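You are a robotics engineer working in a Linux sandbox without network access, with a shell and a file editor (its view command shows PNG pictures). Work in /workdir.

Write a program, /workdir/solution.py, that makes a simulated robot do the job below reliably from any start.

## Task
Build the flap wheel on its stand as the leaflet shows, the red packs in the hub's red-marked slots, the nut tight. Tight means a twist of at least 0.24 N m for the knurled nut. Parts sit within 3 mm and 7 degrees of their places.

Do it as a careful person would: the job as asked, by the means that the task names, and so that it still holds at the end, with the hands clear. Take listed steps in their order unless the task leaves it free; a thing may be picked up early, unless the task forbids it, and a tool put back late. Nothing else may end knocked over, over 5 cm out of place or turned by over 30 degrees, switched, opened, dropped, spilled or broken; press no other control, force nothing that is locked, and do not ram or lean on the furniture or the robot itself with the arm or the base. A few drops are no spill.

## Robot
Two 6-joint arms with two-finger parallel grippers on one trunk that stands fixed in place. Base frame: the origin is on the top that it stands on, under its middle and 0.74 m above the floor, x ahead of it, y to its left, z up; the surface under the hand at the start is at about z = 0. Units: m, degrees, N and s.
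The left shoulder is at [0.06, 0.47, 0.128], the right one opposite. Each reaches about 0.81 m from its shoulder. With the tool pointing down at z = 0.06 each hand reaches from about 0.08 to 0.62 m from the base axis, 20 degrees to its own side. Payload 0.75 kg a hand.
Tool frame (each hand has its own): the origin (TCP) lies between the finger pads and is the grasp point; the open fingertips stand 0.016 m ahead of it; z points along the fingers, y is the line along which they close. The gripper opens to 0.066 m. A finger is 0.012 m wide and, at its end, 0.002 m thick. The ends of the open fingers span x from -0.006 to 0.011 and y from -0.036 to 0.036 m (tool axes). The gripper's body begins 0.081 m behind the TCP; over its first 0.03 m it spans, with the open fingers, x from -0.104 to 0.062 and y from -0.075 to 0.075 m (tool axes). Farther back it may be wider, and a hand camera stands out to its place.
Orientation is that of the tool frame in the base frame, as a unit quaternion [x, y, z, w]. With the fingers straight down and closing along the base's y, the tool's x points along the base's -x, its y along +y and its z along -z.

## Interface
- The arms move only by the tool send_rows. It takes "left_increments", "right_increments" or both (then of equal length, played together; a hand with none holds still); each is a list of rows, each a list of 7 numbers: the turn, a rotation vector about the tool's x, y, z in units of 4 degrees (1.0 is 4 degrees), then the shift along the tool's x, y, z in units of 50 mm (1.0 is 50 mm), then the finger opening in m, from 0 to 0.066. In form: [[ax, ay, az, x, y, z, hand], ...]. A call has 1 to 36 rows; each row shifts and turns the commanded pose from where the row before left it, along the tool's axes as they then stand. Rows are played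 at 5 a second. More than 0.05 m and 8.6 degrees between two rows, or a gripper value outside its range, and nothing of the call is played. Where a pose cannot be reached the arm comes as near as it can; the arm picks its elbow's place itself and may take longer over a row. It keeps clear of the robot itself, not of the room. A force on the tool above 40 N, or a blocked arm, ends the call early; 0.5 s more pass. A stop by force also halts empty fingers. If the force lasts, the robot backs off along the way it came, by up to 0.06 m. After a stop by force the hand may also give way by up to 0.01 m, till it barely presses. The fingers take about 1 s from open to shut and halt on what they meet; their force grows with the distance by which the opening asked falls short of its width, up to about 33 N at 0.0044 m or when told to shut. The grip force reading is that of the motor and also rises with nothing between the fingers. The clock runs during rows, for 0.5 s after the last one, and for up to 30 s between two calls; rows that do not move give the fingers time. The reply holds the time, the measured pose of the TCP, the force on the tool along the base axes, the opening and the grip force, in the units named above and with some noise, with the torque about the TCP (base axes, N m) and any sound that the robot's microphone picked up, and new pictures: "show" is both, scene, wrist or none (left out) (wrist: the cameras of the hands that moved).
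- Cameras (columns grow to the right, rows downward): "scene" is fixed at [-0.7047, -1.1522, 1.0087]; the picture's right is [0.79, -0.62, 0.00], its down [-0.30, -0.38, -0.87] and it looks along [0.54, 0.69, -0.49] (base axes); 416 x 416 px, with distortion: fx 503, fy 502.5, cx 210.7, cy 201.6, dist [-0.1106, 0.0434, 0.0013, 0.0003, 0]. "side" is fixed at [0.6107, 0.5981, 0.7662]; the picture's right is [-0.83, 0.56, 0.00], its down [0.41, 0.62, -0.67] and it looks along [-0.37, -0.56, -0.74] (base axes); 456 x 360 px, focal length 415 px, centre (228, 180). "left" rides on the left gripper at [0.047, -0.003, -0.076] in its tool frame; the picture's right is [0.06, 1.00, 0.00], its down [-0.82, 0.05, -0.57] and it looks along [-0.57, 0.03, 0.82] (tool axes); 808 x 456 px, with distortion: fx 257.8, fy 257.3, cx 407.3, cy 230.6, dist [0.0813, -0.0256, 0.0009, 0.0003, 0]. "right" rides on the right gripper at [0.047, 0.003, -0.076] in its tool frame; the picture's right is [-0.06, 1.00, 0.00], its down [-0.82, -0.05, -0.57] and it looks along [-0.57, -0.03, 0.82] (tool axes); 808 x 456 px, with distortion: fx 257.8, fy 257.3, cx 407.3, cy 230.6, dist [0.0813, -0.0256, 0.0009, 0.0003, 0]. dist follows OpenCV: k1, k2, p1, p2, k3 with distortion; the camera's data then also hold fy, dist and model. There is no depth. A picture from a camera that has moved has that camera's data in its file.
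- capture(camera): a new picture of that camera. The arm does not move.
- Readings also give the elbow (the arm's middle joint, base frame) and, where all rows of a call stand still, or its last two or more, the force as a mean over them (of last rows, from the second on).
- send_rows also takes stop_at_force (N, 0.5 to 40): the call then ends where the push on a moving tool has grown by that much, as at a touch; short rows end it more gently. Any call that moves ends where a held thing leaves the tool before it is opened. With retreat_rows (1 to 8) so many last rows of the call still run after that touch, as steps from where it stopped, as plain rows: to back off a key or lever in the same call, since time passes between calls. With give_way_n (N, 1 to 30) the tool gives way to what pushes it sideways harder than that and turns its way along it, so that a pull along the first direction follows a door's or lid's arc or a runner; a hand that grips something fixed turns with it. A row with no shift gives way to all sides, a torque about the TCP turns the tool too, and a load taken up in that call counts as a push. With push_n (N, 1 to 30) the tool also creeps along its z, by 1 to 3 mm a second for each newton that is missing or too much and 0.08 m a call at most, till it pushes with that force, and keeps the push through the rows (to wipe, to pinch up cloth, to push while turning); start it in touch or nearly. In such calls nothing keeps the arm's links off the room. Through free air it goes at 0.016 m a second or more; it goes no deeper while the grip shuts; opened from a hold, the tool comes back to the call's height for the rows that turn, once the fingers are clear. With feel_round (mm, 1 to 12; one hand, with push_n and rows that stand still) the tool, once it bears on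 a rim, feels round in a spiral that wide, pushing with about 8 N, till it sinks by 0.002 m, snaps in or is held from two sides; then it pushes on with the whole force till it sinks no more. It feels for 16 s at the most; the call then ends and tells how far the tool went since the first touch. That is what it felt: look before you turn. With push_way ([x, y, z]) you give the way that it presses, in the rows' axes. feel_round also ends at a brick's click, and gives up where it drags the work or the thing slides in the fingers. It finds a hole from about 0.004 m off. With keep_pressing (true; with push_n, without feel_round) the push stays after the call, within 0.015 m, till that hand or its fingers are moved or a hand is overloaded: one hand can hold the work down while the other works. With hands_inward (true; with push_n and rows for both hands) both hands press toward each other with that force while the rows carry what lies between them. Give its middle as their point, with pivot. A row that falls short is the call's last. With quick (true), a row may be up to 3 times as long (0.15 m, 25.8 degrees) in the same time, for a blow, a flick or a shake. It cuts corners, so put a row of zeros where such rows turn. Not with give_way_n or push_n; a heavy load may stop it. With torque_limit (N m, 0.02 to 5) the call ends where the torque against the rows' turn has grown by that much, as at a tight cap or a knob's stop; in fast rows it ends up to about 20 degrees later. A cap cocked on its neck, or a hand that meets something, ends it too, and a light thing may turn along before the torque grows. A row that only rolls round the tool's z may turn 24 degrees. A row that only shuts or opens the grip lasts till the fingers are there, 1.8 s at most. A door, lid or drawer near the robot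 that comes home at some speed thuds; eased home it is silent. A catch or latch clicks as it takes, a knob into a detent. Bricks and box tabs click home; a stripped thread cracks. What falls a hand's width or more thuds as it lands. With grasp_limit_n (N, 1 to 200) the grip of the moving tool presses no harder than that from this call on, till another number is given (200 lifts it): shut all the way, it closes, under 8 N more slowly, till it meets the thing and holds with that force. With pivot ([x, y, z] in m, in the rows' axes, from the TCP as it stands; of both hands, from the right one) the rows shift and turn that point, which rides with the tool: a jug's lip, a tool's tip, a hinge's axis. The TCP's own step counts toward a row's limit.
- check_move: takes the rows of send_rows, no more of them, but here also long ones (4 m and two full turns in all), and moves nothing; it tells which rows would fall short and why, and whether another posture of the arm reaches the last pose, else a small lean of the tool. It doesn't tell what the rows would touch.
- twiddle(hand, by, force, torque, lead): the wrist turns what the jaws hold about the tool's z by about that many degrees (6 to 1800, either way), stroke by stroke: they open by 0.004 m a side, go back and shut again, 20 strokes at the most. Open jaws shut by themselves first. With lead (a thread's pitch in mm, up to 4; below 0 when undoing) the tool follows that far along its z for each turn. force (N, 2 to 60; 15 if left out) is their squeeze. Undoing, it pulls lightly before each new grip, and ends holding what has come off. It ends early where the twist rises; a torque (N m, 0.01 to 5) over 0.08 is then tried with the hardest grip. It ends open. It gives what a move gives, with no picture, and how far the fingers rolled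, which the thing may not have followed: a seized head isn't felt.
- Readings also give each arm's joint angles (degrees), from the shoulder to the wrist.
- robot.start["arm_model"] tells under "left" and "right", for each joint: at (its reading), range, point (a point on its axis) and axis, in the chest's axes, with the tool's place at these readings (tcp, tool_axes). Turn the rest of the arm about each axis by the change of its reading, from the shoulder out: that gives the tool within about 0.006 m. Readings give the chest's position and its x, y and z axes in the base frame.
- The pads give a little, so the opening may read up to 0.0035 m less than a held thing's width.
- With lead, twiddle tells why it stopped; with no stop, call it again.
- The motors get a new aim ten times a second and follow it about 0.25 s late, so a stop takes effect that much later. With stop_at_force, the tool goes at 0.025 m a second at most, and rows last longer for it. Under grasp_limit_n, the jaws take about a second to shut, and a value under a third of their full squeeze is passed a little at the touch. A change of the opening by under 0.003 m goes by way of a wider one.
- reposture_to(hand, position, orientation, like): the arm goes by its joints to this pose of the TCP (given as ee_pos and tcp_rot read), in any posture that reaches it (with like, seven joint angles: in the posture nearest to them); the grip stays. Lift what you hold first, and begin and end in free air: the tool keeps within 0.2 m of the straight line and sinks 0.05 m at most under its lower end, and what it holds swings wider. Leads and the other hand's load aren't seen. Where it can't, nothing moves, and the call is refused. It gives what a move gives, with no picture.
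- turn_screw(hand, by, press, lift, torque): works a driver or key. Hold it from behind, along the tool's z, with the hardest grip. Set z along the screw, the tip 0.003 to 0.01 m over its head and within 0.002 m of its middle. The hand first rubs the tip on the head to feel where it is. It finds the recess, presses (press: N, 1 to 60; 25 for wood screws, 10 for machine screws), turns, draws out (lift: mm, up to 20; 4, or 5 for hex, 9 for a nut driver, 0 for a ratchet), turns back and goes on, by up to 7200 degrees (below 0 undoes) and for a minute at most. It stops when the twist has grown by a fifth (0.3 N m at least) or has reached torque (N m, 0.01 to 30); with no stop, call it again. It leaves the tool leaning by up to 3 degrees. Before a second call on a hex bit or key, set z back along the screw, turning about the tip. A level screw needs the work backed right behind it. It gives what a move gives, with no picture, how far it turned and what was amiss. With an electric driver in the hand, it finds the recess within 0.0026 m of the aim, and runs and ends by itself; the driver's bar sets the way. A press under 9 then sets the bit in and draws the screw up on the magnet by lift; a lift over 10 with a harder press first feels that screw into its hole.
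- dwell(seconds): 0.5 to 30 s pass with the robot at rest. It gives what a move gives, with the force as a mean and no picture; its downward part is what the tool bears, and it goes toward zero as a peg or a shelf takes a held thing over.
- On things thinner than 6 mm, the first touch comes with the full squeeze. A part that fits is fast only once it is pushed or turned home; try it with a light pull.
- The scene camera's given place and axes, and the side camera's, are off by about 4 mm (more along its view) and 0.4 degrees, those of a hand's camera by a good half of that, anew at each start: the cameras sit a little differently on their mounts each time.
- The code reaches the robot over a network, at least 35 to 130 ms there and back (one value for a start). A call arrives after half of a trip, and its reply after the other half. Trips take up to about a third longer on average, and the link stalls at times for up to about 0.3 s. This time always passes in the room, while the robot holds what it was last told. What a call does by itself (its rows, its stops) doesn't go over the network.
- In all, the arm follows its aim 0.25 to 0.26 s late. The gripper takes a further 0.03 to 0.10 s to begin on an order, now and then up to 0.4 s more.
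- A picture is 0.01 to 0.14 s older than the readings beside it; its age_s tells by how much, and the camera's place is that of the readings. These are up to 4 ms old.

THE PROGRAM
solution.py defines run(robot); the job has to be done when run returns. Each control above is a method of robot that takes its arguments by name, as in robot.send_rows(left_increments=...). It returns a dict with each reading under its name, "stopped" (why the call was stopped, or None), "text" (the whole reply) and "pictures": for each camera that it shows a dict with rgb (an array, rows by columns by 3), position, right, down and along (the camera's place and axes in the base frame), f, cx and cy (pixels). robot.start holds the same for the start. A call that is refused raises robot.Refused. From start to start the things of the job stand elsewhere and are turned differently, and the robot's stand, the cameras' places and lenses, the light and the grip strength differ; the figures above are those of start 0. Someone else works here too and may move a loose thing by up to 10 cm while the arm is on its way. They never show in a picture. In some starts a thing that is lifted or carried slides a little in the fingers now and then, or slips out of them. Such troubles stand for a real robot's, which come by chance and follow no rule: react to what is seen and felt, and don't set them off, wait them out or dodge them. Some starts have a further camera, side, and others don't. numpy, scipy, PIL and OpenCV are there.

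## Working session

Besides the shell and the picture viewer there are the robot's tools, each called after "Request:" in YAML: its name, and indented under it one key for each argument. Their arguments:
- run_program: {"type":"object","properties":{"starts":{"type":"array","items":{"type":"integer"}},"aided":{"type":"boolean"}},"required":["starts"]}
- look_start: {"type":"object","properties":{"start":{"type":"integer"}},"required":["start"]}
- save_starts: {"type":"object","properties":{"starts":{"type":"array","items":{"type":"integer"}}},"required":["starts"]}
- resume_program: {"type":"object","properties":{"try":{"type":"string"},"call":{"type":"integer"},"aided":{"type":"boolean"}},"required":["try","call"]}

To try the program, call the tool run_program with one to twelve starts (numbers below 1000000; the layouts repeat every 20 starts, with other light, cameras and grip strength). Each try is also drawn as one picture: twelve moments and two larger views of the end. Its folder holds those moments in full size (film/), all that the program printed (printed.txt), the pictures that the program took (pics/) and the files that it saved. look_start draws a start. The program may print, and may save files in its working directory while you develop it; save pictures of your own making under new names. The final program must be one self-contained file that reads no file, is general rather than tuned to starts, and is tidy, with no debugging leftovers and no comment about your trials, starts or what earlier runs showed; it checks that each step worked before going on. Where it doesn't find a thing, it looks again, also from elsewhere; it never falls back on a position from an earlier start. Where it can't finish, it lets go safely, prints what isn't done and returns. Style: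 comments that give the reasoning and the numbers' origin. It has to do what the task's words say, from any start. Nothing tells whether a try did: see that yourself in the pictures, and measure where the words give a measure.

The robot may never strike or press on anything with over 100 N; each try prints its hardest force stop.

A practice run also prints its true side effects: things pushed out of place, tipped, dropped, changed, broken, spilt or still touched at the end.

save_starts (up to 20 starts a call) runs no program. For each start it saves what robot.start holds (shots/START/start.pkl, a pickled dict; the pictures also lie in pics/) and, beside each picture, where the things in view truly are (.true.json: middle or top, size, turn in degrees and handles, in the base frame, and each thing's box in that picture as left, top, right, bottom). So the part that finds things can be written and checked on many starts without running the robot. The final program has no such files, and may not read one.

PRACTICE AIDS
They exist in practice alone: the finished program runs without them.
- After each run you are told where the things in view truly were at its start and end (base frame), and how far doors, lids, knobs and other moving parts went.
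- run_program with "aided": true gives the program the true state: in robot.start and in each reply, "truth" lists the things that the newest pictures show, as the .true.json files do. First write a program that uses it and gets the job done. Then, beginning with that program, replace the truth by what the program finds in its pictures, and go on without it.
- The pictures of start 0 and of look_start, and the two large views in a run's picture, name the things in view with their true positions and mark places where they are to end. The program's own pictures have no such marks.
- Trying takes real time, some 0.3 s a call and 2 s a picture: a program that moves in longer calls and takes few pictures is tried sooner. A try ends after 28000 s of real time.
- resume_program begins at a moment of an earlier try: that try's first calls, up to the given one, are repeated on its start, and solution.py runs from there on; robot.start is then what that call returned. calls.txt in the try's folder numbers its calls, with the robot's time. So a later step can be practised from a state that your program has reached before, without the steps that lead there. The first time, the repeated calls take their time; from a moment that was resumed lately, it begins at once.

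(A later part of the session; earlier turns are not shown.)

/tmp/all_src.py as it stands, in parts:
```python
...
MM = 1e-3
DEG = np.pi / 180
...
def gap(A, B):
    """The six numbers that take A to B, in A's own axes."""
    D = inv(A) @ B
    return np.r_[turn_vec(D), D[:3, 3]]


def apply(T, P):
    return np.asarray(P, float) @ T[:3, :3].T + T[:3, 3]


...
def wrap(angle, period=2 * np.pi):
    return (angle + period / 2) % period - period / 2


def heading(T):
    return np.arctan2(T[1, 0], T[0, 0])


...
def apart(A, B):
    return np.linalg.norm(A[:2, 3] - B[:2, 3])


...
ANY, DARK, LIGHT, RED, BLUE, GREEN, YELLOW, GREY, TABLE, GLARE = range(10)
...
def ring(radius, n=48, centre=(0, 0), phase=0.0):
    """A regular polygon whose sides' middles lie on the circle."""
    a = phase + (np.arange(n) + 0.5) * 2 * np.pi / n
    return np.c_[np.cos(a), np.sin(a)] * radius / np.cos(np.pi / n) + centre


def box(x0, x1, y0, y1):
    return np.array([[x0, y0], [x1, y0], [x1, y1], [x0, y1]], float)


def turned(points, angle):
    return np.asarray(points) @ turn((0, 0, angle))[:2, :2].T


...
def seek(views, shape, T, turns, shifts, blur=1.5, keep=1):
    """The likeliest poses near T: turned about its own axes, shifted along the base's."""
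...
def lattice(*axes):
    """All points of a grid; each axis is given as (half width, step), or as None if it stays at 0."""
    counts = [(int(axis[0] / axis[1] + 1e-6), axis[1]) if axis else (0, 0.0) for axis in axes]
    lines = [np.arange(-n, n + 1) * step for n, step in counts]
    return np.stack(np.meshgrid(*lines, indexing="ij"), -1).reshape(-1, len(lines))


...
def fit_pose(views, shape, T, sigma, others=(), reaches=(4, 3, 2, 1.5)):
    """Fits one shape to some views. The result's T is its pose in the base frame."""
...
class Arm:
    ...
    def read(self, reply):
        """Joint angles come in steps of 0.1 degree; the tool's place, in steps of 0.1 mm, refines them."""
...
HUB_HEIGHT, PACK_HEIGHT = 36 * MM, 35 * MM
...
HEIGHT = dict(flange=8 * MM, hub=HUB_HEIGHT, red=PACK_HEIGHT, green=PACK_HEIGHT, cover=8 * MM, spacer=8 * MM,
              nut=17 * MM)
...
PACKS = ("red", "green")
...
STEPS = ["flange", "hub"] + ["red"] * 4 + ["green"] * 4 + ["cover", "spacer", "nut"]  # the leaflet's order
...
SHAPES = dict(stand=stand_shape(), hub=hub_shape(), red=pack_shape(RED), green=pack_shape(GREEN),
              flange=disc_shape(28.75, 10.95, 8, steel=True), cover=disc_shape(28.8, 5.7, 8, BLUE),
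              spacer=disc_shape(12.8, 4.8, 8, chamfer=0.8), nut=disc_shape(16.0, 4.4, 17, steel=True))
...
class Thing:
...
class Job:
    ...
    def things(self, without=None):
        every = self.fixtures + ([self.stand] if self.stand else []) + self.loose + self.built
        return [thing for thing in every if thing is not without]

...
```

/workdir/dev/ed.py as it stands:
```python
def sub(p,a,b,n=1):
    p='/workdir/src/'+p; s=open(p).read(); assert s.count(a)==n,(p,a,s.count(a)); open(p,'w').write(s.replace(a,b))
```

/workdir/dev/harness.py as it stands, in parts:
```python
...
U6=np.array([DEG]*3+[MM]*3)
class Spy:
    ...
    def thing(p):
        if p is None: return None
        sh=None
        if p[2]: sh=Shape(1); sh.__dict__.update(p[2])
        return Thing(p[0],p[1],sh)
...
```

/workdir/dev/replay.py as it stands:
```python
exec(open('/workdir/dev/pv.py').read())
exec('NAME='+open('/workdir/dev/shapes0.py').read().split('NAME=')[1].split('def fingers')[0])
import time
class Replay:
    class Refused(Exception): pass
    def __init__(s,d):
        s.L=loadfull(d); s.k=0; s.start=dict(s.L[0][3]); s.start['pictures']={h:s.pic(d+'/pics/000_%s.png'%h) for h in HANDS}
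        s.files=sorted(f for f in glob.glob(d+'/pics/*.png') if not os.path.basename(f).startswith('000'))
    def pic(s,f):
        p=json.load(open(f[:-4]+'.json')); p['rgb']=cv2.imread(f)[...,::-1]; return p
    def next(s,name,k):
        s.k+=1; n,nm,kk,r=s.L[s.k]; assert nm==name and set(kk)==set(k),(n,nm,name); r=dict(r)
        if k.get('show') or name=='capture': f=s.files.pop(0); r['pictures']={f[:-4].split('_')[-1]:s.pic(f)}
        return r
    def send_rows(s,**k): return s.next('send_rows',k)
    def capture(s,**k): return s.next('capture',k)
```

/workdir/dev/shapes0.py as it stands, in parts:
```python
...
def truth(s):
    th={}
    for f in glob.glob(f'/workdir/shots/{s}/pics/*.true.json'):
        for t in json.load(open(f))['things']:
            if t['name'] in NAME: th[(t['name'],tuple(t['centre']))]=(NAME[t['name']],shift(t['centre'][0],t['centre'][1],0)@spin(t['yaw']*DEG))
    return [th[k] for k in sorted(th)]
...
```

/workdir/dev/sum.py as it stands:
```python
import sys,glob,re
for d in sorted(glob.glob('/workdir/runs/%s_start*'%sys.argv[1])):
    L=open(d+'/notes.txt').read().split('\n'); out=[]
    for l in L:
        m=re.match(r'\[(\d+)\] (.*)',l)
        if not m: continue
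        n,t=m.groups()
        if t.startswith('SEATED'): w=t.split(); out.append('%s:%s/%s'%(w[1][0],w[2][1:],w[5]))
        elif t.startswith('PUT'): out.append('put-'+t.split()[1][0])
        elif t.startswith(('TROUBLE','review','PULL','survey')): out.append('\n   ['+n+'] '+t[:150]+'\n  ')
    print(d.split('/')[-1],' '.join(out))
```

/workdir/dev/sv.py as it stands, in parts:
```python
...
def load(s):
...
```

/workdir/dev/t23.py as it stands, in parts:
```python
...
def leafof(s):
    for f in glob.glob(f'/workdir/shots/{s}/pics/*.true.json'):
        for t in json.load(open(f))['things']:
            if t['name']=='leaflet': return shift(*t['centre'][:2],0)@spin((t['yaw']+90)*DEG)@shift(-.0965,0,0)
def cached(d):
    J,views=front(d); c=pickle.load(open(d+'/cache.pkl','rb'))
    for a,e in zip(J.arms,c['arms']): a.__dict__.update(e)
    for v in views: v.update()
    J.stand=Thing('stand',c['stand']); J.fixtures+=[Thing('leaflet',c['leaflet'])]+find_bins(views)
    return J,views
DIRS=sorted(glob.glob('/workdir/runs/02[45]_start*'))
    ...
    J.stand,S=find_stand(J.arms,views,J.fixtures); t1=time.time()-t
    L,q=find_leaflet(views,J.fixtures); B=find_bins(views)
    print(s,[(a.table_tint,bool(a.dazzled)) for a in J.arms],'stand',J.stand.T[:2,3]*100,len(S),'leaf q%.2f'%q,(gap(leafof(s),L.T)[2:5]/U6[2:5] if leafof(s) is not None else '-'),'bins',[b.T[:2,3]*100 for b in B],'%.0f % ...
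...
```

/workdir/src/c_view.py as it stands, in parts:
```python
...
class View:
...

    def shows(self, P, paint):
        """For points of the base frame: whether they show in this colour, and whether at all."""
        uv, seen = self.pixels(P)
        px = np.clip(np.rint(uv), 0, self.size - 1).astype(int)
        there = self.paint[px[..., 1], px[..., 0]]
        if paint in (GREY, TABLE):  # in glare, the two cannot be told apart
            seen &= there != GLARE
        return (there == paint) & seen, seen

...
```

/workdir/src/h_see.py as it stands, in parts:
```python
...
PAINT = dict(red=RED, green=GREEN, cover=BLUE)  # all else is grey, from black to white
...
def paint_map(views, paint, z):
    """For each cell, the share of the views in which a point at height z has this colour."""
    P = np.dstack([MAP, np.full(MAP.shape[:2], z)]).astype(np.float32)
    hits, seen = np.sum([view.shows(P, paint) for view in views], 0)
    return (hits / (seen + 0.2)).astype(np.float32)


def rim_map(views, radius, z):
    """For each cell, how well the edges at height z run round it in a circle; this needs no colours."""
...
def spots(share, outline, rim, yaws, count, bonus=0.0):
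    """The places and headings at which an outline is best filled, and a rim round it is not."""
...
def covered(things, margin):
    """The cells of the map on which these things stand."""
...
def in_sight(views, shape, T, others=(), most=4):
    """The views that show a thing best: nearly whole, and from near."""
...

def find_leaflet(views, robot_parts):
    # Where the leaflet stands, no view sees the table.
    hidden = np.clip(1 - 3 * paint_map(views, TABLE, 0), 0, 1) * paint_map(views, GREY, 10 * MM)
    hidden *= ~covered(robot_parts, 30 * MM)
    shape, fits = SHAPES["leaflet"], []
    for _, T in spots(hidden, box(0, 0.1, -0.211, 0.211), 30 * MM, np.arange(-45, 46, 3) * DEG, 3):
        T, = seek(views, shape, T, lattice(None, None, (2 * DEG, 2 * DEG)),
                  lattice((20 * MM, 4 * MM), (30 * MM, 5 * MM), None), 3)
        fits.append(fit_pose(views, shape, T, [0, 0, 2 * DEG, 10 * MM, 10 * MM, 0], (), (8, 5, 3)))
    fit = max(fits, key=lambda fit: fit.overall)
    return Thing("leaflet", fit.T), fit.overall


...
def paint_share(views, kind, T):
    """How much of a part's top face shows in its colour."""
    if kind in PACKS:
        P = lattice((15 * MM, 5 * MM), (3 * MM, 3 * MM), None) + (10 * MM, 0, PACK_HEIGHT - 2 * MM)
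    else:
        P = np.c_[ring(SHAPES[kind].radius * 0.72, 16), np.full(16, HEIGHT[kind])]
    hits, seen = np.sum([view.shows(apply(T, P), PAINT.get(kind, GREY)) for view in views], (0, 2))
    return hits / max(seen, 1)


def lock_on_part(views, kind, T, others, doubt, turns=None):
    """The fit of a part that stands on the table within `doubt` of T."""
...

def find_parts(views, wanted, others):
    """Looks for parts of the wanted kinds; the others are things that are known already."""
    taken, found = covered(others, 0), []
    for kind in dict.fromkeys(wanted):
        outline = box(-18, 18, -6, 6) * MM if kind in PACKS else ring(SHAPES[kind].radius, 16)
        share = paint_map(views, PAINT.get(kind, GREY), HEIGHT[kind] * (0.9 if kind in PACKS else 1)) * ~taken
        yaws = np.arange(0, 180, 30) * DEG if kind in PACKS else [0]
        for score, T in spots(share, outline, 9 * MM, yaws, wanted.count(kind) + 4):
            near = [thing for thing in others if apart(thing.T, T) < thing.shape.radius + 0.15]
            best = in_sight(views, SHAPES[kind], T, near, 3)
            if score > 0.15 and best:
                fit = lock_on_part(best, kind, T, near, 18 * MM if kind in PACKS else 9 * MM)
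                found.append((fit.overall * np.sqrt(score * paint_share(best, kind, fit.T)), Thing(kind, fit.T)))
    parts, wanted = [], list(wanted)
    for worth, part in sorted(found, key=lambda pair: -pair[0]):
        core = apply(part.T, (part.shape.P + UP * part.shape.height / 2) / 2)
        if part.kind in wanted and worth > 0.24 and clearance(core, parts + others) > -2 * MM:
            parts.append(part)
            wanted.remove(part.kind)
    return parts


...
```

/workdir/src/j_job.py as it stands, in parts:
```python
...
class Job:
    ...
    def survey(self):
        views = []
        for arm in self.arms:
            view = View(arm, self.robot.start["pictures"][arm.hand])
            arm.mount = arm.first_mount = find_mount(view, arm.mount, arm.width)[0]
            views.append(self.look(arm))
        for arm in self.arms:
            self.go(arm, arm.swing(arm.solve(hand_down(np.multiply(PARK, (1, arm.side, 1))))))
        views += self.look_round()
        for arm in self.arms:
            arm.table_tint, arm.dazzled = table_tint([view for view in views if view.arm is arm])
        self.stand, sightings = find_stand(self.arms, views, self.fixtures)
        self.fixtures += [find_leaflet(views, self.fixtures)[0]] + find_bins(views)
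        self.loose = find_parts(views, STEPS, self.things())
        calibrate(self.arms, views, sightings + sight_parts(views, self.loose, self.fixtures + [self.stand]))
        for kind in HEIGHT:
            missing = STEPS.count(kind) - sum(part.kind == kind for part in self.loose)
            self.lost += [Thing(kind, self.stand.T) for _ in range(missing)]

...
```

```bash
cd /workdir && cat > dev/t26.py <<'EOF'
__name__='x'
exec(open('/workdir/dev/t23.py').read())
rows=[]
for d in DIRS[int(sys.argv[1])::int(sys.argv[2])]:
    s=int(d.split('start')[1]); J,views=cached(d); tr=truth(s); others=J.things(); taken=covered(others,0); t=time.time()
    for kind in dict.fromkeys(STEPS):
        outline = box(-18, 18, -6, 6) * MM if kind in PACKS else ring(SHAPES[kind].radius, 16)
        share = paint_map(views, PAINT.get(kind, GREY), HEIGHT[kind] * (0.9 if kind in PACKS else 1)) * ~taken
        yaws = np.arange(0, 180, 30) * DEG if kind in PACKS else [0]
        bonus=0 if kind in PACKS else 2*rim_map(views,SHAPES[kind].radius,HEIGHT[kind])*~taken
        for n,(score, T) in enumerate(spots(share, outline, 9 * MM, yaws, STEPS.count(kind) + 4,bonus)):
            near = [thing for thing in others if apart(thing.T, T) < thing.shape.radius + 0.15]
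            best = in_sight(views, SHAPES[kind], T, near, 3)
            if score > 0.15 and best:
                fit = lock_on_part(best, kind, T, near, 18 * MM if kind in PACKS else 9 * MM)
                k,X=min(tr,key=lambda p:apart(p[1],fit.T)); dd=apart(X,fit.T)
                rows.append((s,kind,n,score,fit.overall,paint_share(best,kind,fit.T),k,dd,fit.T,len(best)))
    print(s,'%.0f'%(time.time()-t),end='; ',flush=True)
pickle.dump(rows,open('/tmp/t26_%s.pkl'%sys.argv[1],'wb'))
EOF
export OMP_NUM_THREADS=1; (python dev/t26.py 0 2 & python dev/t26.py 1 2; wait) 2>&1 | tail -5
cat > dev/t27.py <<'EOF'
import pickle,numpy as np
R=sum([pickle.load(open('/tmp/t26_%d.pkl'%i,'rb')) for i in (0,1)],[])
for kind in ('flange','hub','red','green','cover','spacer','nut'):
    T=[r for r in R if r[1]==kind and r[6]==kind and r[7]<.018]
    F=[r for r in R if r[1]==kind and not(r[6]==kind and r[7]<.018)]
    print(kind,len(T),len(F))
    f=lambda r:'%d:%d %.2f/%.2f/%.2f'%(r[0],r[2],r[3],r[4],r[5])
    print(' T',' | '.join(f(r) for r in sorted(T,key=lambda r:r[3]*r[4])[:8]))
    print(' Fpart',' | '.join(f(r)+' '+r[6][:2]+'%.0f'%(r[7]*1000) for r in sorted([r for r in F if r[7]<.035],key=lambda r:-r[3]*r[4])[:6]))
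    print(' Felse',' | '.join(f(r)+' (%.0f,%.0f)'%tuple(r[8][:2,3]*100) for r in sorted([r for r in F if r[7]>=.035],key=lambda r:-r[3]*r[4])[:6]))
EOF
python dev/t27.py
```

```text
21 13; 14 14; 44 13; 39 13; 60 13; 51 13; 69 12; 83 13; 93 12; 90 14; 25 13; 22 14; 32 12; 26 13; 36 13; 35 13; 38 13; 37 13; 68 13; 47 13; flange 20 80
 T 93:0 1.96/0.56/1.00 | 39:0 1.89/0.58/1.00 | 51:0 2.01/0.57/1.00 | 44:0 2.17/0.54/1.00 | 83:0 2.17/0.56/1.00 | 60:0 2.09/0.60/1.00 | 32:0 2.09/0.62/1.00 | 21:0 2.23/0.59/1.00
 Fpart 68:1 1.57/0.59/0.00 co1 | 36:1 1.66/0.56/0.00 co3 | 26:1 1.53/0.58/0.00 co4 | 37:1 1.65/0.52/0.00 co3 | 47:1 1.65/0.51/0.00 co13 | 22:1 1.59/0.51/0.00 co5
 Felse 14:2 0.81/0.11/1.00 (54,17)
hub 20 75
 T 14:0 1.24/0.49/0.66 | 47:0 1.36/0.52/0.98 | 22:0 1.35/0.58/0.94 | 68:0 1.27/0.63/0.96 | 35:0 1.32/0.65/1.00 | 32:0 1.22/0.71/0.96 | 39:0 1.26/0.72/1.00 | 69:0 1.52/0.61/0.98
 Fpart 25:1 1.15/0.21/0.75 fl5 | 93:1 1.11/0.20/0.02 co3 | 90:1 1.18/0.18/0.60 fl3 | 38:1 1.21/0.16/0.88 fl3 | 26:2 1.08/0.18/0.08 co4 | 22:1 1.20/0.16/0.56 fl3
 Felse 93:3 0.62/0.14/1.00 (-4,42) | 44:4 0.59/0.13/0.88 (-4,42) | 83:3 0.64/0.11/1.00 (-5,41) | 25:4 0.63/0.10/0.71 (45,-20) | 60:4 0.66/0.09/1.00 (51,-15) | 32:4 0.65/0.09/1.00 (48,-24)
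red 110 38
 T 93:6 0.16/0.20/0.94 | 68:4 0.23/0.20/0.30 | 93:5 0.18/0.26/0.12 | 22:7 0.18/0.29/0.92 | 37:4 0.32/0.19/0.84 | 35:5 0.22/0.30/0.94 | 83:6 0.17/0.39/0.63 | 38:4 0.22/0.33/0.76
 Fpart 22:4 0.37/0.26/0.98 re20 | 26:4 0.32/0.24/0.97 re22 | 36:4 0.25/0.30/0.00 re32 | 44:4 0.25/0.28/1.00 re19 | 32:4 0.23/0.29/0.05 re23 | 60:4 0.20/0.33/0.08 hu7
 Felse 14:6 0.22/0.32/0.12 (10,23) | 14:4 0.29/0.24/0.57 (55,6) | 22:6 0.20/0.27/0.00 (41,11) | 14:5 0.25/0.21/0.10 (57,8) | 36:6 0.20/0.23/0.13 (23,-8) | 51:6 0.21/0.21/0.03 (14,20)
green 104 39
 T 26:6 0.17/0.25/0.79 | 68:7 0.20/0.22/0.00 | 14:7 0.18/0.27/0.05 | 22:7 0.17/0.31/0.79 | 26:4 0.22/0.25/0.06 | 22:5 0.21/0.27/1.00 | 14:6 0.25/0.23/0.95 | 44:6 0.20/0.28/0.81
 Fpart 35:4 0.30/0.29/0.00 gr33 | 14:4 0.26/0.32/0.48 gr22 | 93:4 0.27/0.30/0.17 gr32 | 36:5 0.27/0.28/0.00 gr28 | 47:5 0.28/0.27/0.00 gr23 | 21:4 0.23/0.32/0.98 gr26
 Felse 90:4 0.39/0.21/0.38 (51,68) | 38:4 0.27/0.25/0.00 (7,-15) | 25:7 0.27/0.25/0.10 (13,66) | 83:4 0.36/0.18/0.48 (52,68) | 25:4 0.32/0.19/0.07 (56,67) | 25:5 0.31/0.19/0.00 (50,67)
cover 20 79
 T 51:0 2.65/0.50/1.00 | 39:0 2.54/0.53/1.00 | 37:0 2.61/0.52/1.00 | 83:0 2.58/0.54/1.00 | 93:0 2.23/0.62/0.66 | 60:0 2.31/0.61/0.71 | 14:0 2.62/0.58/1.00 | 25:0 2.48/0.63/1.00
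 Fpart 26:1 1.55/0.38/0.00 fl2 | 22:1 1.58/0.37/0.00 fl3 | 35:1 1.56/0.37/0.00 fl2 | 90:1 1.60/0.36/0.00 fl3 | 69:1 1.46/0.37/0.00 fl3 | 38:1 1.54/0.34/0.00 fl4
 Felse 
spacer 20 80
 T 51:1 1.41/0.76/0.94 | 14:0 1.85/0.76/0.08 | 26:0 2.28/0.63/1.00 | 93:0 2.17/0.67/1.00 | 22:0 1.90/0.78/0.77 | 83:0 2.14/0.69/0.81 | 39:0 2.18/0.73/1.00 | 38:0 2.31/0.71/1.00
 Fpart 25:1 1.45/0.32/1.00 nu4 | 93:1 1.49/0.30/1.00 nu8 | 21:1 1.37/0.29/1.00 nu4 | 60:1 1.61/0.24/1.00 nu2 | 90:1 1.36/0.27/1.00 nu5 | 47:3 0.86/0.42/0.54 re19
 Felse 14:3 0.78/0.28/1.00 (53,19) | 22:4 0.75/0.01/1.00 (-5,-48) | 36:4 0.76/0.00/1.00 (-4,-49)
nut 20 73
 T 14:0 1.48/0.37/0.00 | 90:0 1.81/0.58/1.00 | 21:0 1.87/0.57/1.00 | 47:0 2.03/0.53/1.00 | 39:0 2.10/0.55/1.00 | 93:0 2.00/0.59/1.00 | 25:0 2.02/0.63/1.00 | 26:0 2.16/0.63/1.00
 Fpart 25:1 1.56/0.32/0.52 sp6 | 68:1 1.65/0.28/0.52 sp3 | 69:1 1.43/0.30/0.52 sp2 | 32:1 1.22/0.33/0.33 sp8 | 38:1 1.44/0.28/0.46 sp3 | 37:1 1.30/0.30/0.35 sp7
 Felse 60:3 0.69/0.30/1.00 (52,-16) | 22:4 0.67/0.30/1.00 (51,14) | 93:4 0.69/0.24/1.00 (48,26) | 14:3 0.75/0.22/1.00 (52,18) | 47:4 0.70/0.17/0.88 (17,42) | 47:2 0.76/0.14/0.77 (12,37)
```

```bash
cd /workdir && cat > dev/t27b.py <<'EOF'
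import pickle,numpy as np
R=sum([pickle.load(open('/tmp/t26_%d.pkl'%i,'rb')) for i in (0,1)],[])
f=lambda r:'%d:%d %.2f/%.2f/%.2f %.0f'%(r[0],r[2],r[3],r[4],r[5],r[7]*1000)
for kind in ('red','green'):
    T=[r for r in R if r[1]==kind and r[2]<4]
    print(' T',' | '.join(f(r) for r in sorted(T,key=lambda r:r[3]*r[4])[:10]))
    print(' far',' | '.join(f(r) for r in sorted(T,key=lambda r:-r[7])[:6]))
    T=[r for r in R if r[1]==kind and r[2]>=4]
    print(' F',' | '.join(f(r) for r in sorted(T,key=lambda r:-r[3]*r[4]*r[5])[:10]))
EOF
python dev/t27b.py; grep -h "measure" runs/019_start*/notes.txt | awk '{print $3,$4}' | sort | awk '{a[$1]=a[$1]" "substr($2,2)} END{for(k in a) print k,a[k]}'
```

```text
 T 37:2 0.70/0.46/1.00 2 | 14:1 0.66/0.49/1.00 8 | 21:3 0.60/0.56/1.00 5 | 37:3 0.62/0.55/1.00 2 | 83:1 0.68/0.51/1.00 8 | 39:0 0.69/0.51/1.00 5 | 51:2 0.68/0.51/1.00 1 | 93:2 0.64/0.55/1.00 7 | 39:1 0.65/0.55/1.00 4 | 60:2 0.64/0.56/1.00 2
 far 47:3 0.65/0.59/1.00 12 | 47:2 0.69/0.52/1.00 12 | 47:0 0.85/0.60/1.00 10 | 47:1 0.72/0.62/1.00 10 | 44:1 0.67/0.65/1.00 10 | 44:0 0.76/0.65/1.00 10
 F 51:4 0.31/0.63/1.00 2 | 21:5 0.30/0.62/1.00 6 | 83:4 0.32/0.57/1.00 9 | 90:4 0.25/0.69/1.00 3 | 32:5 0.21/0.70/1.00 5 | 14:7 0.21/0.63/1.00 8 | 25:6 0.19/0.69/1.00 5 | 90:5 0.18/0.73/1.00 4 | 93:4 0.22/0.58/1.00 7 | 60:5 0.18/0.67/1.00 2
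 T 39:0 0.66/0.48/1.00 5 | 36:2 0.66/0.52/1.00 4 | 51:3 0.65/0.53/0.98 5 | 26:3 0.63/0.56/0.98 3 | 60:3 0.60/0.59/1.00 3 | 44:3 0.61/0.58/1.00 8 | 69:2 0.59/0.60/1.00 5 | 35:3 0.66/0.54/1.00 3 | 39:3 0.61/0.59/0.98 4 | 37:3 0.59/0.62/0.94 3
 far 47:3 0.61/0.61/1.00 11 | 47:1 0.70/0.59/0.98 9 | 83:1 0.72/0.61/1.00 9 | 32:1 0.69/0.62/1.00 8 | 44:2 0.63/0.62/1.00 8 | 47:0 0.78/0.56/1.00 8
 F 69:4 0.35/0.64/1.00 5 | 22:4 0.24/0.66/1.00 4 | 37:4 0.23/0.62/1.00 3 | 21:5 0.19/0.66/1.00 5 | 60:5 0.20/0.64/1.00 2 | 60:6 0.18/0.59/1.00 3 | 26:5 0.19/0.56/0.98 3 | 26:7 0.16/0.55/1.00 2 | 47:7 0.16/0.56/1.00 8 | 44:5 0.30/0.31/0.84 18
flange  0.53 0.60 0.61 0.62 0.66 0.67 0.69 0.73
spacer  0.63 0.67 0.68 0.73 0.75 0.76 0.78
nut  0.28 0.34 0.47 0.48 0.50 0.54 0.62 0.72
red  0.56 0.59 0.60 0.63 0.65 0.65 0.67 0.67 0.68 0.69 0.69 0.70 0.70 0.70 0.70 0.71 0.72 0.72 0.73 0.73 0.73 0.74 0.74 0.76 0.76 0.76
hub  0.04 0.06 0.64 0.66 0.67 0.70 0.73 0.77 0.77 0.77 0.77 0.77 0.77 0.77 0.78 0.78 0.79 0.82
cover  0.00 0.68 0.70 0.70 0.74 0.76 0.76 0.91
green  0.51 0.52 0.54 0.56 0.58 0.59 0.59 0.59 0.61 0.63 0.63 0.63 0.64 0.64 0.64 0.65 0.65 0.66 0.66 0.66 0.67 0.68 0.68 0.68 0.69 0.70 0.71 0.71 0.72 0.74
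```

```bash
cd /workdir && cat > /tmp/e1.py <<'EOF'
exec(open('/workdir/dev/ed.py').read())
sub('c_view.py','''    def shows(self, P, paint):
        """For points of the base frame: whether they show in this colour, and whether at all."""''','''    def shows(self, P, *paints):
        """For points of the base frame: whether they show in one of these colours, and whether at all."""''')
sub('c_view.py','''        if paint in (GREY, TABLE):  # in glare, the two cannot be told apart
            seen &= there != GLARE
        return (there == paint) & seen, seen''','''        if GREY in paints or TABLE in paints:  # in glare, the two cannot be told apart
            seen &= there != GLARE
        return np.isin(there, paints) & seen, seen''')
sub('h_see.py','''def find_leaflet(views, robot_parts):
    # Where the leaflet stands, no view sees the table.
    hidden = np.clip(1 - 3 * paint_map(views, TABLE, 0), 0, 1) * paint_map(views, GREY, 10 * MM)
    hidden *= ~covered(robot_parts, 30 * MM)
    shape, fits = SHAPES["leaflet"], []
    for _, T in spots(hidden, box(0, 0.1, -0.211, 0.211), 30 * MM, np.arange(-45, 46, 3) * DEG, 3):
        T, = seek(views, shape, T, lattice(None, None, (2 * DEG, 2 * DEG)),
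                  lattice((20 * MM, 4 * MM), (30 * MM, 5 * MM), None), 3)
        fits.append(fit_pose(views, shape, T, [0, 0, 2 * DEG, 10 * MM, 10 * MM, 0], (), (8, 5, 3)))
    fit = max(fits, key=lambda fit: fit.overall)
    return Thing("leaflet", fit.T), fit.overall
''','''def find_leaflet(arms, views, robot_parts):
    """Where the leaflet stands, no view sees the table. Each camera's colours are tried alone, too."""
    shape, fits = SHAPES["leaflet"], []
    for some in [views] + [[view for view in views if view.arm is arm] for arm in arms]:
        hidden = np.clip(1 - 3 * paint_map(some, TABLE, 0), 0, 1) * paint_map(some, GREY, 10 * MM)
        hidden *= ~covered(robot_parts, 30 * MM)
        for _, T in spots(hidden, box(0, 0.1, -0.211, 0.211), 30 * MM, np.arange(-45, 46, 3) * DEG, 3):
            T, = seek(views, shape, T, lattice(None, None, (2 * DEG, 2 * DEG)),
                      lattice((20 * MM, 4 * MM), (30 * MM, 5 * MM), None), 3)
            fits.append(fit_pose(views, shape, T, [0, 0, 2 * DEG, 10 * MM, 10 * MM, 0], (), (8, 5, 3)))
        best = max(fits, key=lambda fit: fit.overall)
        if best.overall > 0.4:
            break
    return Thing("leaflet", best.T), best.overall
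''')
sub('h_see.py','''    """How much of a part's top face shows in its colour."""
    if kind in PACKS:
        P = lattice((15 * MM, 5 * MM), (3 * MM, 3 * MM), None) + (10 * MM, 0, PACK_HEIGHT - 2 * MM)
    else:
        P = np.c_[ring(SHAPES[kind].radius * 0.72, 16), np.full(16, HEIGHT[kind])]
    hits, seen = np.sum([view.shows(apply(T, P), PAINT.get(kind, GREY)) for view in views], (0, 2))
''','''    """How much of a part's top face shows in a colour that it may have. Steel and holes may show the table's."""
    if kind in PACKS:
        P = lattice((15 * MM, 5 * MM), (3 * MM, 3 * MM), None) + (10 * MM, 0, PACK_HEIGHT - 2 * MM)
    else:
        P = np.c_[ring(SHAPES[kind].radius * 0.72, 16), np.full(16, HEIGHT[kind])]
    paints = [PAINT[kind]] if kind in PAINT else [GREY, TABLE]
    hits, seen = np.sum([view.shows(apply(T, P), *paints) for view in views], (0, 2))
''')
sub('h_see.py','''    return hits / max(seen, 1)
''','''    return (hits + 0.5) / (seen + 0.5)
''')
sub('h_see.py','''        outline = box(-18, 18, -6, 6) * MM if kind in PACKS else ring(SHAPES[kind].radius, 16)
        share = paint_map(views, PAINT.get(kind, GREY), HEIGHT[kind] * (0.9 if kind in PACKS else 1)) * ~taken
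        yaws = np.arange(0, 180, 30) * DEG if kind in PACKS else [0]
        for score, T in spots(share, outline, 9 * MM, yaws, wanted.count(kind) + 4):
            near = [thing for thing in others if apart(thing.T, T) < thing.shape.radius + 0.15]
''','''        for score, T in likely_places(views, kind, taken, wanted.count(kind) + 3):
            near = [thing for thing in others if apart(thing.T, T) < thing.shape.radius + 0.15]
''')
sub('h_see.py','''def find_parts(views, wanted, others):''','''def likely_places(views, kind, taken, count):
    """Packs are told by their colour. Round parts are told mostly by their rim, as steel mirrors the table."""
    paint, radius, height = PAINT.get(kind, GREY), SHAPES[kind].radius, HEIGHT[kind]
    if kind in PACKS:
        share = paint_map(views, paint, 0.9 * height) * ~taken
        return spots(share, box(-18, 18, -6, 6) * MM, 9 * MM, np.arange(0, 180, 30) * DEG, count)
    share, rim = paint_map(views, paint, height) * ~taken, rim_map(views, radius, height) * ~taken
    return spots(share / 3, ring(radius, 16), 9 * MM, [0], count, 2 * rim / 3)


def find_parts(views, wanted, others):''')
sub('h_see.py','worth > 0.24','worth > 0.2')
sub('j_job.py','find_leaflet(views, self.fixtures)','find_leaflet(self.arms, views, self.fixtures)')
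EOF
python /tmp/e1.py && sed -i 's/find_leaflet(views,J.fixtures)/find_leaflet(J.arms,views,J.fixtures)/' dev/t23.py && cat > dev/t28.py <<'EOF'
__name__='x'
exec(open('/workdir/dev/t23.py').read())
for d in DIRS[int(sys.argv[1])::int(sys.argv[2])]:
    s=int(d.split('start')[1]); t=time.time(); r=Replay(d); J=Job(r); J.survey(); tr=truth(s)
    A=np.array([p.T[:2,3] for p in J.loose]); B=np.array([min([X for k,X in tr if k==p.kind],key=lambda X:apart(X,p.T))[:2,3] for p in J.loose])
    ang=[wrap(heading(p.T)-heading(min([X for k,X in tr if k==p.kind],key=lambda X:apart(X,p.T))),2*np.pi if p.kind in PACKS else np.pi/2) for p in J.loose if p.kind in PACKS+('hub',)]
    a,b=A-A.mean(0),B-B.mean(0); th=np.arctan2((a[:,0]*b[:,1]-a[:,1]*b[:,0]).sum(),(a*b).sum()); e=np.linalg.norm(turned(a,th)-b,axis=1)
    L=[f for f in J.fixtures if f.kind=='leaflet'][0]
    print(s,len(J.loose),[p.kind for p in J.lost],'max %.1f mm'%(e.max()/MM),'yaw %.1f'%(np.abs(np.array(ang)+th).max()/DEG),'leaf',gap(leafof(s),L.T)[2:5]/U6[2:5] if leafof(s) is not None else '-',[bool(a.dazzled) for a in J.arms],'%.0f s'%(time.time()-t),flush=True)
EOF
export OMP_NUM_THREADS=1; (python dev/t28.py 0 2 & python dev/t28.py 1 2; wait) 2>&1 | tail -25
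```

```text
21 13 [] max 1.1 mm yaw 0.5 leaf [0.60 4.81 6.64] [False, False] 25 s
14 13 [] max 1.3 mm yaw 1.8 leaf [-0.04 11.10 -4.09] [False, True] 26 s
44 13 [] max 0.8 mm yaw 0.6 leaf [0.49 -3.43 4.70] [False, False] 24 s
39 13 [] max 2.0 mm yaw 1.5 leaf [0.66 9.09 -1.11] [False, False] 25 s
60 13 [] max 1.6 mm yaw 1.5 leaf [-0.08 3.04 -2.09] [True, False] 26 s
51 13 [] max 0.7 mm yaw 0.8 leaf - [False, False] 25 s
69 13 [] max 1.9 mm yaw 0.8 leaf [-0.22 6.20 -5.60] [False, False] 23 s
83 13 [] max 1.9 mm yaw 1.0 leaf [0.33 12.09 -4.76] [False, False] 25 s
90 13 [] max 1.3 mm yaw 0.6 leaf [0.41 9.17 -1.30] [False, False] 23 s
93 13 [] max 0.9 mm yaw 1.1 leaf [0.64 0.24 2.79] [False, True] 23 s
22 13 [] max 1.1 mm yaw 1.0 leaf [0.29 3.26 3.42] [False, False] 23 s
25 13 [] max 0.9 mm yaw 0.8 leaf [1.21 5.92 5.71] [False, False] 24 s
32 13 [] max 1.0 mm yaw 0.9 leaf [-0.92 -0.28 -8.05] [False, False] 22 s
26 13 [] max 1.0 mm yaw 0.6 leaf [-0.51 6.44 -1.95] [False, False] 24 s
36 13 [] max 1.3 mm yaw 0.9 leaf - [False, False] 23 s
35 13 [] max 1.2 mm yaw 1.3 leaf [-0.02 4.42 3.35] [False, False] 22 s
38 13 [] max 0.9 mm yaw 1.0 leaf [-0.01 -0.61 0.42] [False, False] 25 s
37 13 [] max 0.8 mm yaw 1.1 leaf - [False, False] 25 s
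68 13 [] max 1.2 mm yaw 0.5 leaf [-0.29 4.53 0.68] [False, False] 25 s
47 13 [] max 1.1 mm yaw 1.6 leaf [-1.62 10.58 -13.15] [False, False] 25 s
```

```bash
cd /workdir && python dev/sum.py 019; grep -h "gauge q" runs/019_start1[0-3]/notes.txt | awk 'NR%12==0' | head -20; tail -32 runs/019_start10/notes.txt
```

```text
019_start10 
   [17] survey 13 121
   f:0.82/1.0 h:0.84/0.4 r:0.58/0.0 r:0.63/0.4 r:0.71/-0.4 r:0.63/2.2 g:0.54/0.5 g:0.57/0.7 g:0.55/0.9 g:0.59/1.2 put-c c:0.74/1.1 s:0.67/2.2 
   [272] PULL True [0.09, -0.21, 0.45]
   n:0.58/-0.1
019_start11 
   [17] survey 13 119
   f:0.79/1.0 put-h 
   [48] TROUBLE the hub is not where it was
   
   [53] review lost [] last [('green', array([24.66, -16.69])), ('hub', array([13.53, -5.97]))]
   
   [55] TROUBLE the hub is not where it was
   
   [61] review lost [] last [('green', array([24.66, -16.69])), ('hub', array([13.54, -5.98]))]
   
   [63] TROUBLE the hub is not where it was
   
   [69] review lost [] last [('green', array([24.66, -16.69])), ('hub', array([13.55, -5.96]))]
   
   [71] TROUBLE the hub is not where it was
   
   [77] review lost [] last [('green', array([24.66, -16.69])), ('hub', array([13.55, -5.97]))]
   
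   [79] TROUBLE the hub is not where it was
   
   [85] review lost [] last [('green', array([24.66, -16.69])), ('hub', array([13.54, -5.98]))]
   
   [87] TROUBLE the hub is not where it was
  
019_start12 
   [17] survey 13 121
   f:0.78/1.6 h:0.85/0.4 r:0.62/0.0 r:0.65/-0.0 r:0.63/0.4 put-r r:0.60/1.0 g:0.57/0.6 g:0.55/0.7 g:0.57/0.4 g:0.61/1.8 c:0.77/0.7 s:0.70/1.9 
   [310] PULL True [-0.47, -0.02, 0.46]
   n:0.57/-0.1
019_start13 
   [17] survey 13 120
   f:0.79/1.3 put-h h:0.89/0.3 r:0.62/0.9 r:0.59/0.9 r:0.55/1.8 r:0.61/0.5 g:0.49/0.6 g:0.52/0.5 g:0.43/0.2 put-g g:0.56/0.9 c:0.71/0.8 s:0.70/1.7 
   [310] PULL True [-0.15, -0.15, 0.55]
   n:0.62/0.9
019_start14 
   [17] survey 10 113
   f:0.77/1.5 
   [38] review lost ['nut'] last [('spacer', array([25.34, -21.72])), ('hub', array([22.47, -14.02]))]
   
   [39] TROUBLE the hub is not where it was
   
   [43] review lost ['hub'] last [('spacer', array([25.34, -21.72])), ('nut', array([55.26, -10.29]))]
   
   [59] review lost ['hub'] last [('spacer', array([25.34, -21.72])), ('nut', array([55.26, -10.29]))]
   
   [59] TROUBLE the hub is nowhere to be seen
   
   [62] review lost ['hub'] last [('spacer', array([25.34, -21.72])), ('nut', array([55.26, -10.29]))]
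   
   [78] review lost ['hub'] last [('spacer', array([25.34, -21.72])), ('nut', array([55.26, -10.29]))]
   
   [78] TROUBLE the hub is nowhere to be seen
   
   [81] review lost ['hub'] last [('spacer', array([25.34, -21.72])), ('nut', array([55.26, -10.29]))]
   
   [97] review lost ['hub'] last [('spacer', array([25.34, -21.72])), ('nut', array([55.26, -10.29]))]
   
   [97] TROUBLE the hub is nowhere to be seen
   
   [100] review lost ['hub'] last [('spacer', array([25.34, -21.72])), ('nut', array([55.26, -10.29]))]
   
   [116] review lost ['hub'] last [('spacer', array([25.34, -21.72])), ('nut', array([55.26, -10.29]))]
   
   [116] TROUBLE the hub is nowhere to be seen
   
   [119] review lost ['hub'] last [('spacer', array([25.34, -21.72])), ('nut', array([55.26, -10.29]))]
   
   [135] review lost ['hub'] last [('spacer', array([25.34, -21.72])), ('nut', array([55.26, -10.29]))]
   
   [135] TROUBLE the hub is nowhere to be seen
  
019_start15 
   [17] survey 12 112
   f:0.79/1.4 
   [42] TROUBLE the hub has slipped out of the fingers
   
   [48] review lost [] last [('hub', array([32.54, -18.15])), ('green', array([5.98, -22.97]))]
   
   [53] TROUBLE the hub has slipped out of the fingers
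   
   [58] review lost [] last [('green', array([5.98, -22.97])), ('hub', array([32.79, -18.24]))]
   h:0.74/0.5 put-g r:0.53/0.2 r:0.58/0.5 r:0.56/0.0 put-r r:0.60/0.1 g:0.55/0.5 g:0.47/0.2 g:0.50/0.5 put-g g:0.42/0.3 c:0.69/1.2 s:0.61/1.5 
   [282] TROUBLE the nut is not where it was
   
   [287] review lost [] last [('nut', array([15.99, -12.43]))]
   
   [288] TROUBLE the nut is not where it was
   
   [293] review lost [] last [('nut', array([16.00, -12.44]))]
   
   [354] PULL True [0.26, -0.05, 0.45]
   n:0.53/-0.2
019_start16 
   [17] survey 12 119
   f:0.78/1.1 h:0.89/0.2 r:0.62/0.5 r:0.58/0.2 r:0.60/0.7 
   [90] review lost [] last [('green', array([9.28, -21.45])), ('red', array([4.86, 19.65]))]
   r:0.61/0.6 g:0.55/0.6 g:0.58/2.3 g:0.47/1.0 g:0.55/0.8 
   [161] TROUBLE the cover is not where it was
   
   [165] review lost [] last [('spacer', array([34.98, -5.19])), ('cover', array([38.69, -14.25]))]
   c:0.75/1.0 s:0.75/2.5 
   [247] PULL True [-0.02, -0.15, 0.46]
   n:0.72/1.0
019_start17 
   [17] survey 13 120
   f:0.77/1.7 
   [34] TROUBLE the hub is not where it was
   
   [39] review lost [] last [('red', array([9.83, 32.21])), ('hub', array([10.56, -8.71]))]
   h:0.72/0.6 put-g r:0.50/0.8 r:0.57/0.5 r:0.42/1.7 r:0.57/0.2 g:0.53/0.4 g:0.49/0.5 put-g g:0.56/0.5 put-g g:0.51/0.2 c:0.64/1.4 
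   [238] TROUBLE the spacer does not go on
   put-s s:0.64/1.9 
   [323] PULL True [-0.38, -0.07, 0.47]
   n:0.48/1.6
[71] gauge q [0.84 0.88] [122, 199] local [-0.16 -0.11 0.03 -0.25 0.32 0.78] hub [0.48 -0.27 0.19]
[129] gauge q [0.71 0.84] [120, 222] local [0.08 0.33 0.09 0.23 -0.39 0.70] hub [0.63 0.16 -0.15]
[191] gauge q [0.82 0.00] [72, 0] local [-0.03 -0.02 -0.00 0.08 -0.23 0.30] hub [0.00 0.00 0.00]
[27] gauge q [0.81] [153] local [-0.01 -0.05 -0.02 -0.29 0.38 -0.07] hub [0.00 0.00 0.00]
[83] gauge q [0.83 0.90] [127, 234] local [-0.05 0.13 -0.03 -0.46 -0.05 0.03] hub [1.34 -0.47 0.10]
[166] gauge q [0.68 0.83] [114, 192] local [0.13 0.07 0.02 -0.37 -0.42 0.04] hub [0.85 -0.12 -0.29]
[233] gauge q [0.80 0.76] [70, 43] local [0.13 -0.16 0.06 -0.98 0.20 -0.32] hub [0.10 -0.21 -0.15]
[55] gauge q [0.88] [143] local [0.06 -0.04 -0.01 -0.24 0.19 0.87] hub [0.00 0.00 0.00]
[116] gauge q [0.74 0.81] [131, 224] local [-0.12 -0.21 0.03 0.16 -0.04 0.81] hub [-2.41 -0.46 0.16]
[180] gauge q [0.67 0.83] [108, 175] local [-0.11 0.05 0.06 0.19 -0.31 0.59] hub [1.23 -0.03 0.23]
[253] gauge q [0.83 0.00] [80, 0] local [0.03 -0.00 -0.05 -0.37 0.48 0.19] hub [0.00 0.00 0.00]
[224] held q0.65 72 [0.02 -0.06 0.00 -0.05 0.04 0.03] w 30.8
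[224] gauge q [0.79 0.00] [67, 0] local [-0.02 -0.03 0.03 0.18 -0.06 0.42] hub [0.00 0.00 0.00]
[224]    part at [0.10 -0.32 100.10] turn [-0.25 -0.01 -0.01]
[227] jaws 50.0 -> 49.9 0.1
[229] settle 1 [-0.27 0.24 -0.11 -0.65 -0.07 -1.73]
[230] jaws 0.0 -> 31.2 25.3
[232] jaws 50.0 -> 49.8 0.0
[235] settle 2 [0.21 -0.05 0.03 0.68 -0.45 -0.27]
[236] jaws 0.0 -> 30.9 24.8
[238] jaws 50.0 -> 50.1 0.1
[240] settle 1 [-0.14 -0.09 0.00 -0.35 -0.64 -0.03]
[241] jaws 0.0 -> 31.4 25.5
[243] jaws 50.0 -> 49.4 0.0
[245] settle 1 [-0.05 0.32 0.21 -0.63 0.35 -1.11]
[246] jaws 0.0 -> 31.1 25.3
[248] jaws 50.0 -> 50.0 0.0
[250] settle 1 [0.39 0.22 -0.16 -0.33 -0.82 1.47]
[251] jaws 0.0 -> 31.3 24.6
[253] jaws 50.0 -> 49.9 0.1
[255] settle 1 [-0.12 -0.25 0.18 -0.65 0.24 0.07]
[256] jaws 0.0 -> 31.6 25.0
[258] jaws 50.0 -> 49.9 0.1
[260] settle 1 [-0.28 0.25 -0.07 0.06 -0.03 0.27]
[261] jaws 0.0 -> 31.7 25.2
[263] jaws 50.0 -> 50.0 0.1
[266] settle 2 [0.16 0.13 0.05 -0.83 -0.53 -0.38]
[267] jaws 0.0 -> 31.0 25.1
[272] PULL True [0.09, -0.21, 0.45]
[273] jaws 50.0 -> 50.2 0.1
[274] gauge q [0.87 0.00] [133, 0] local [0.01 -0.01 -0.05 0.07 -0.12 0.26] hub [0.00 0.00 0.00]
[274] SEATED nut q0.58 106 height -0.1 [0.29 -0.34 0.00 0.01 -0.32 -0.14]
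[274] done nut 821
```

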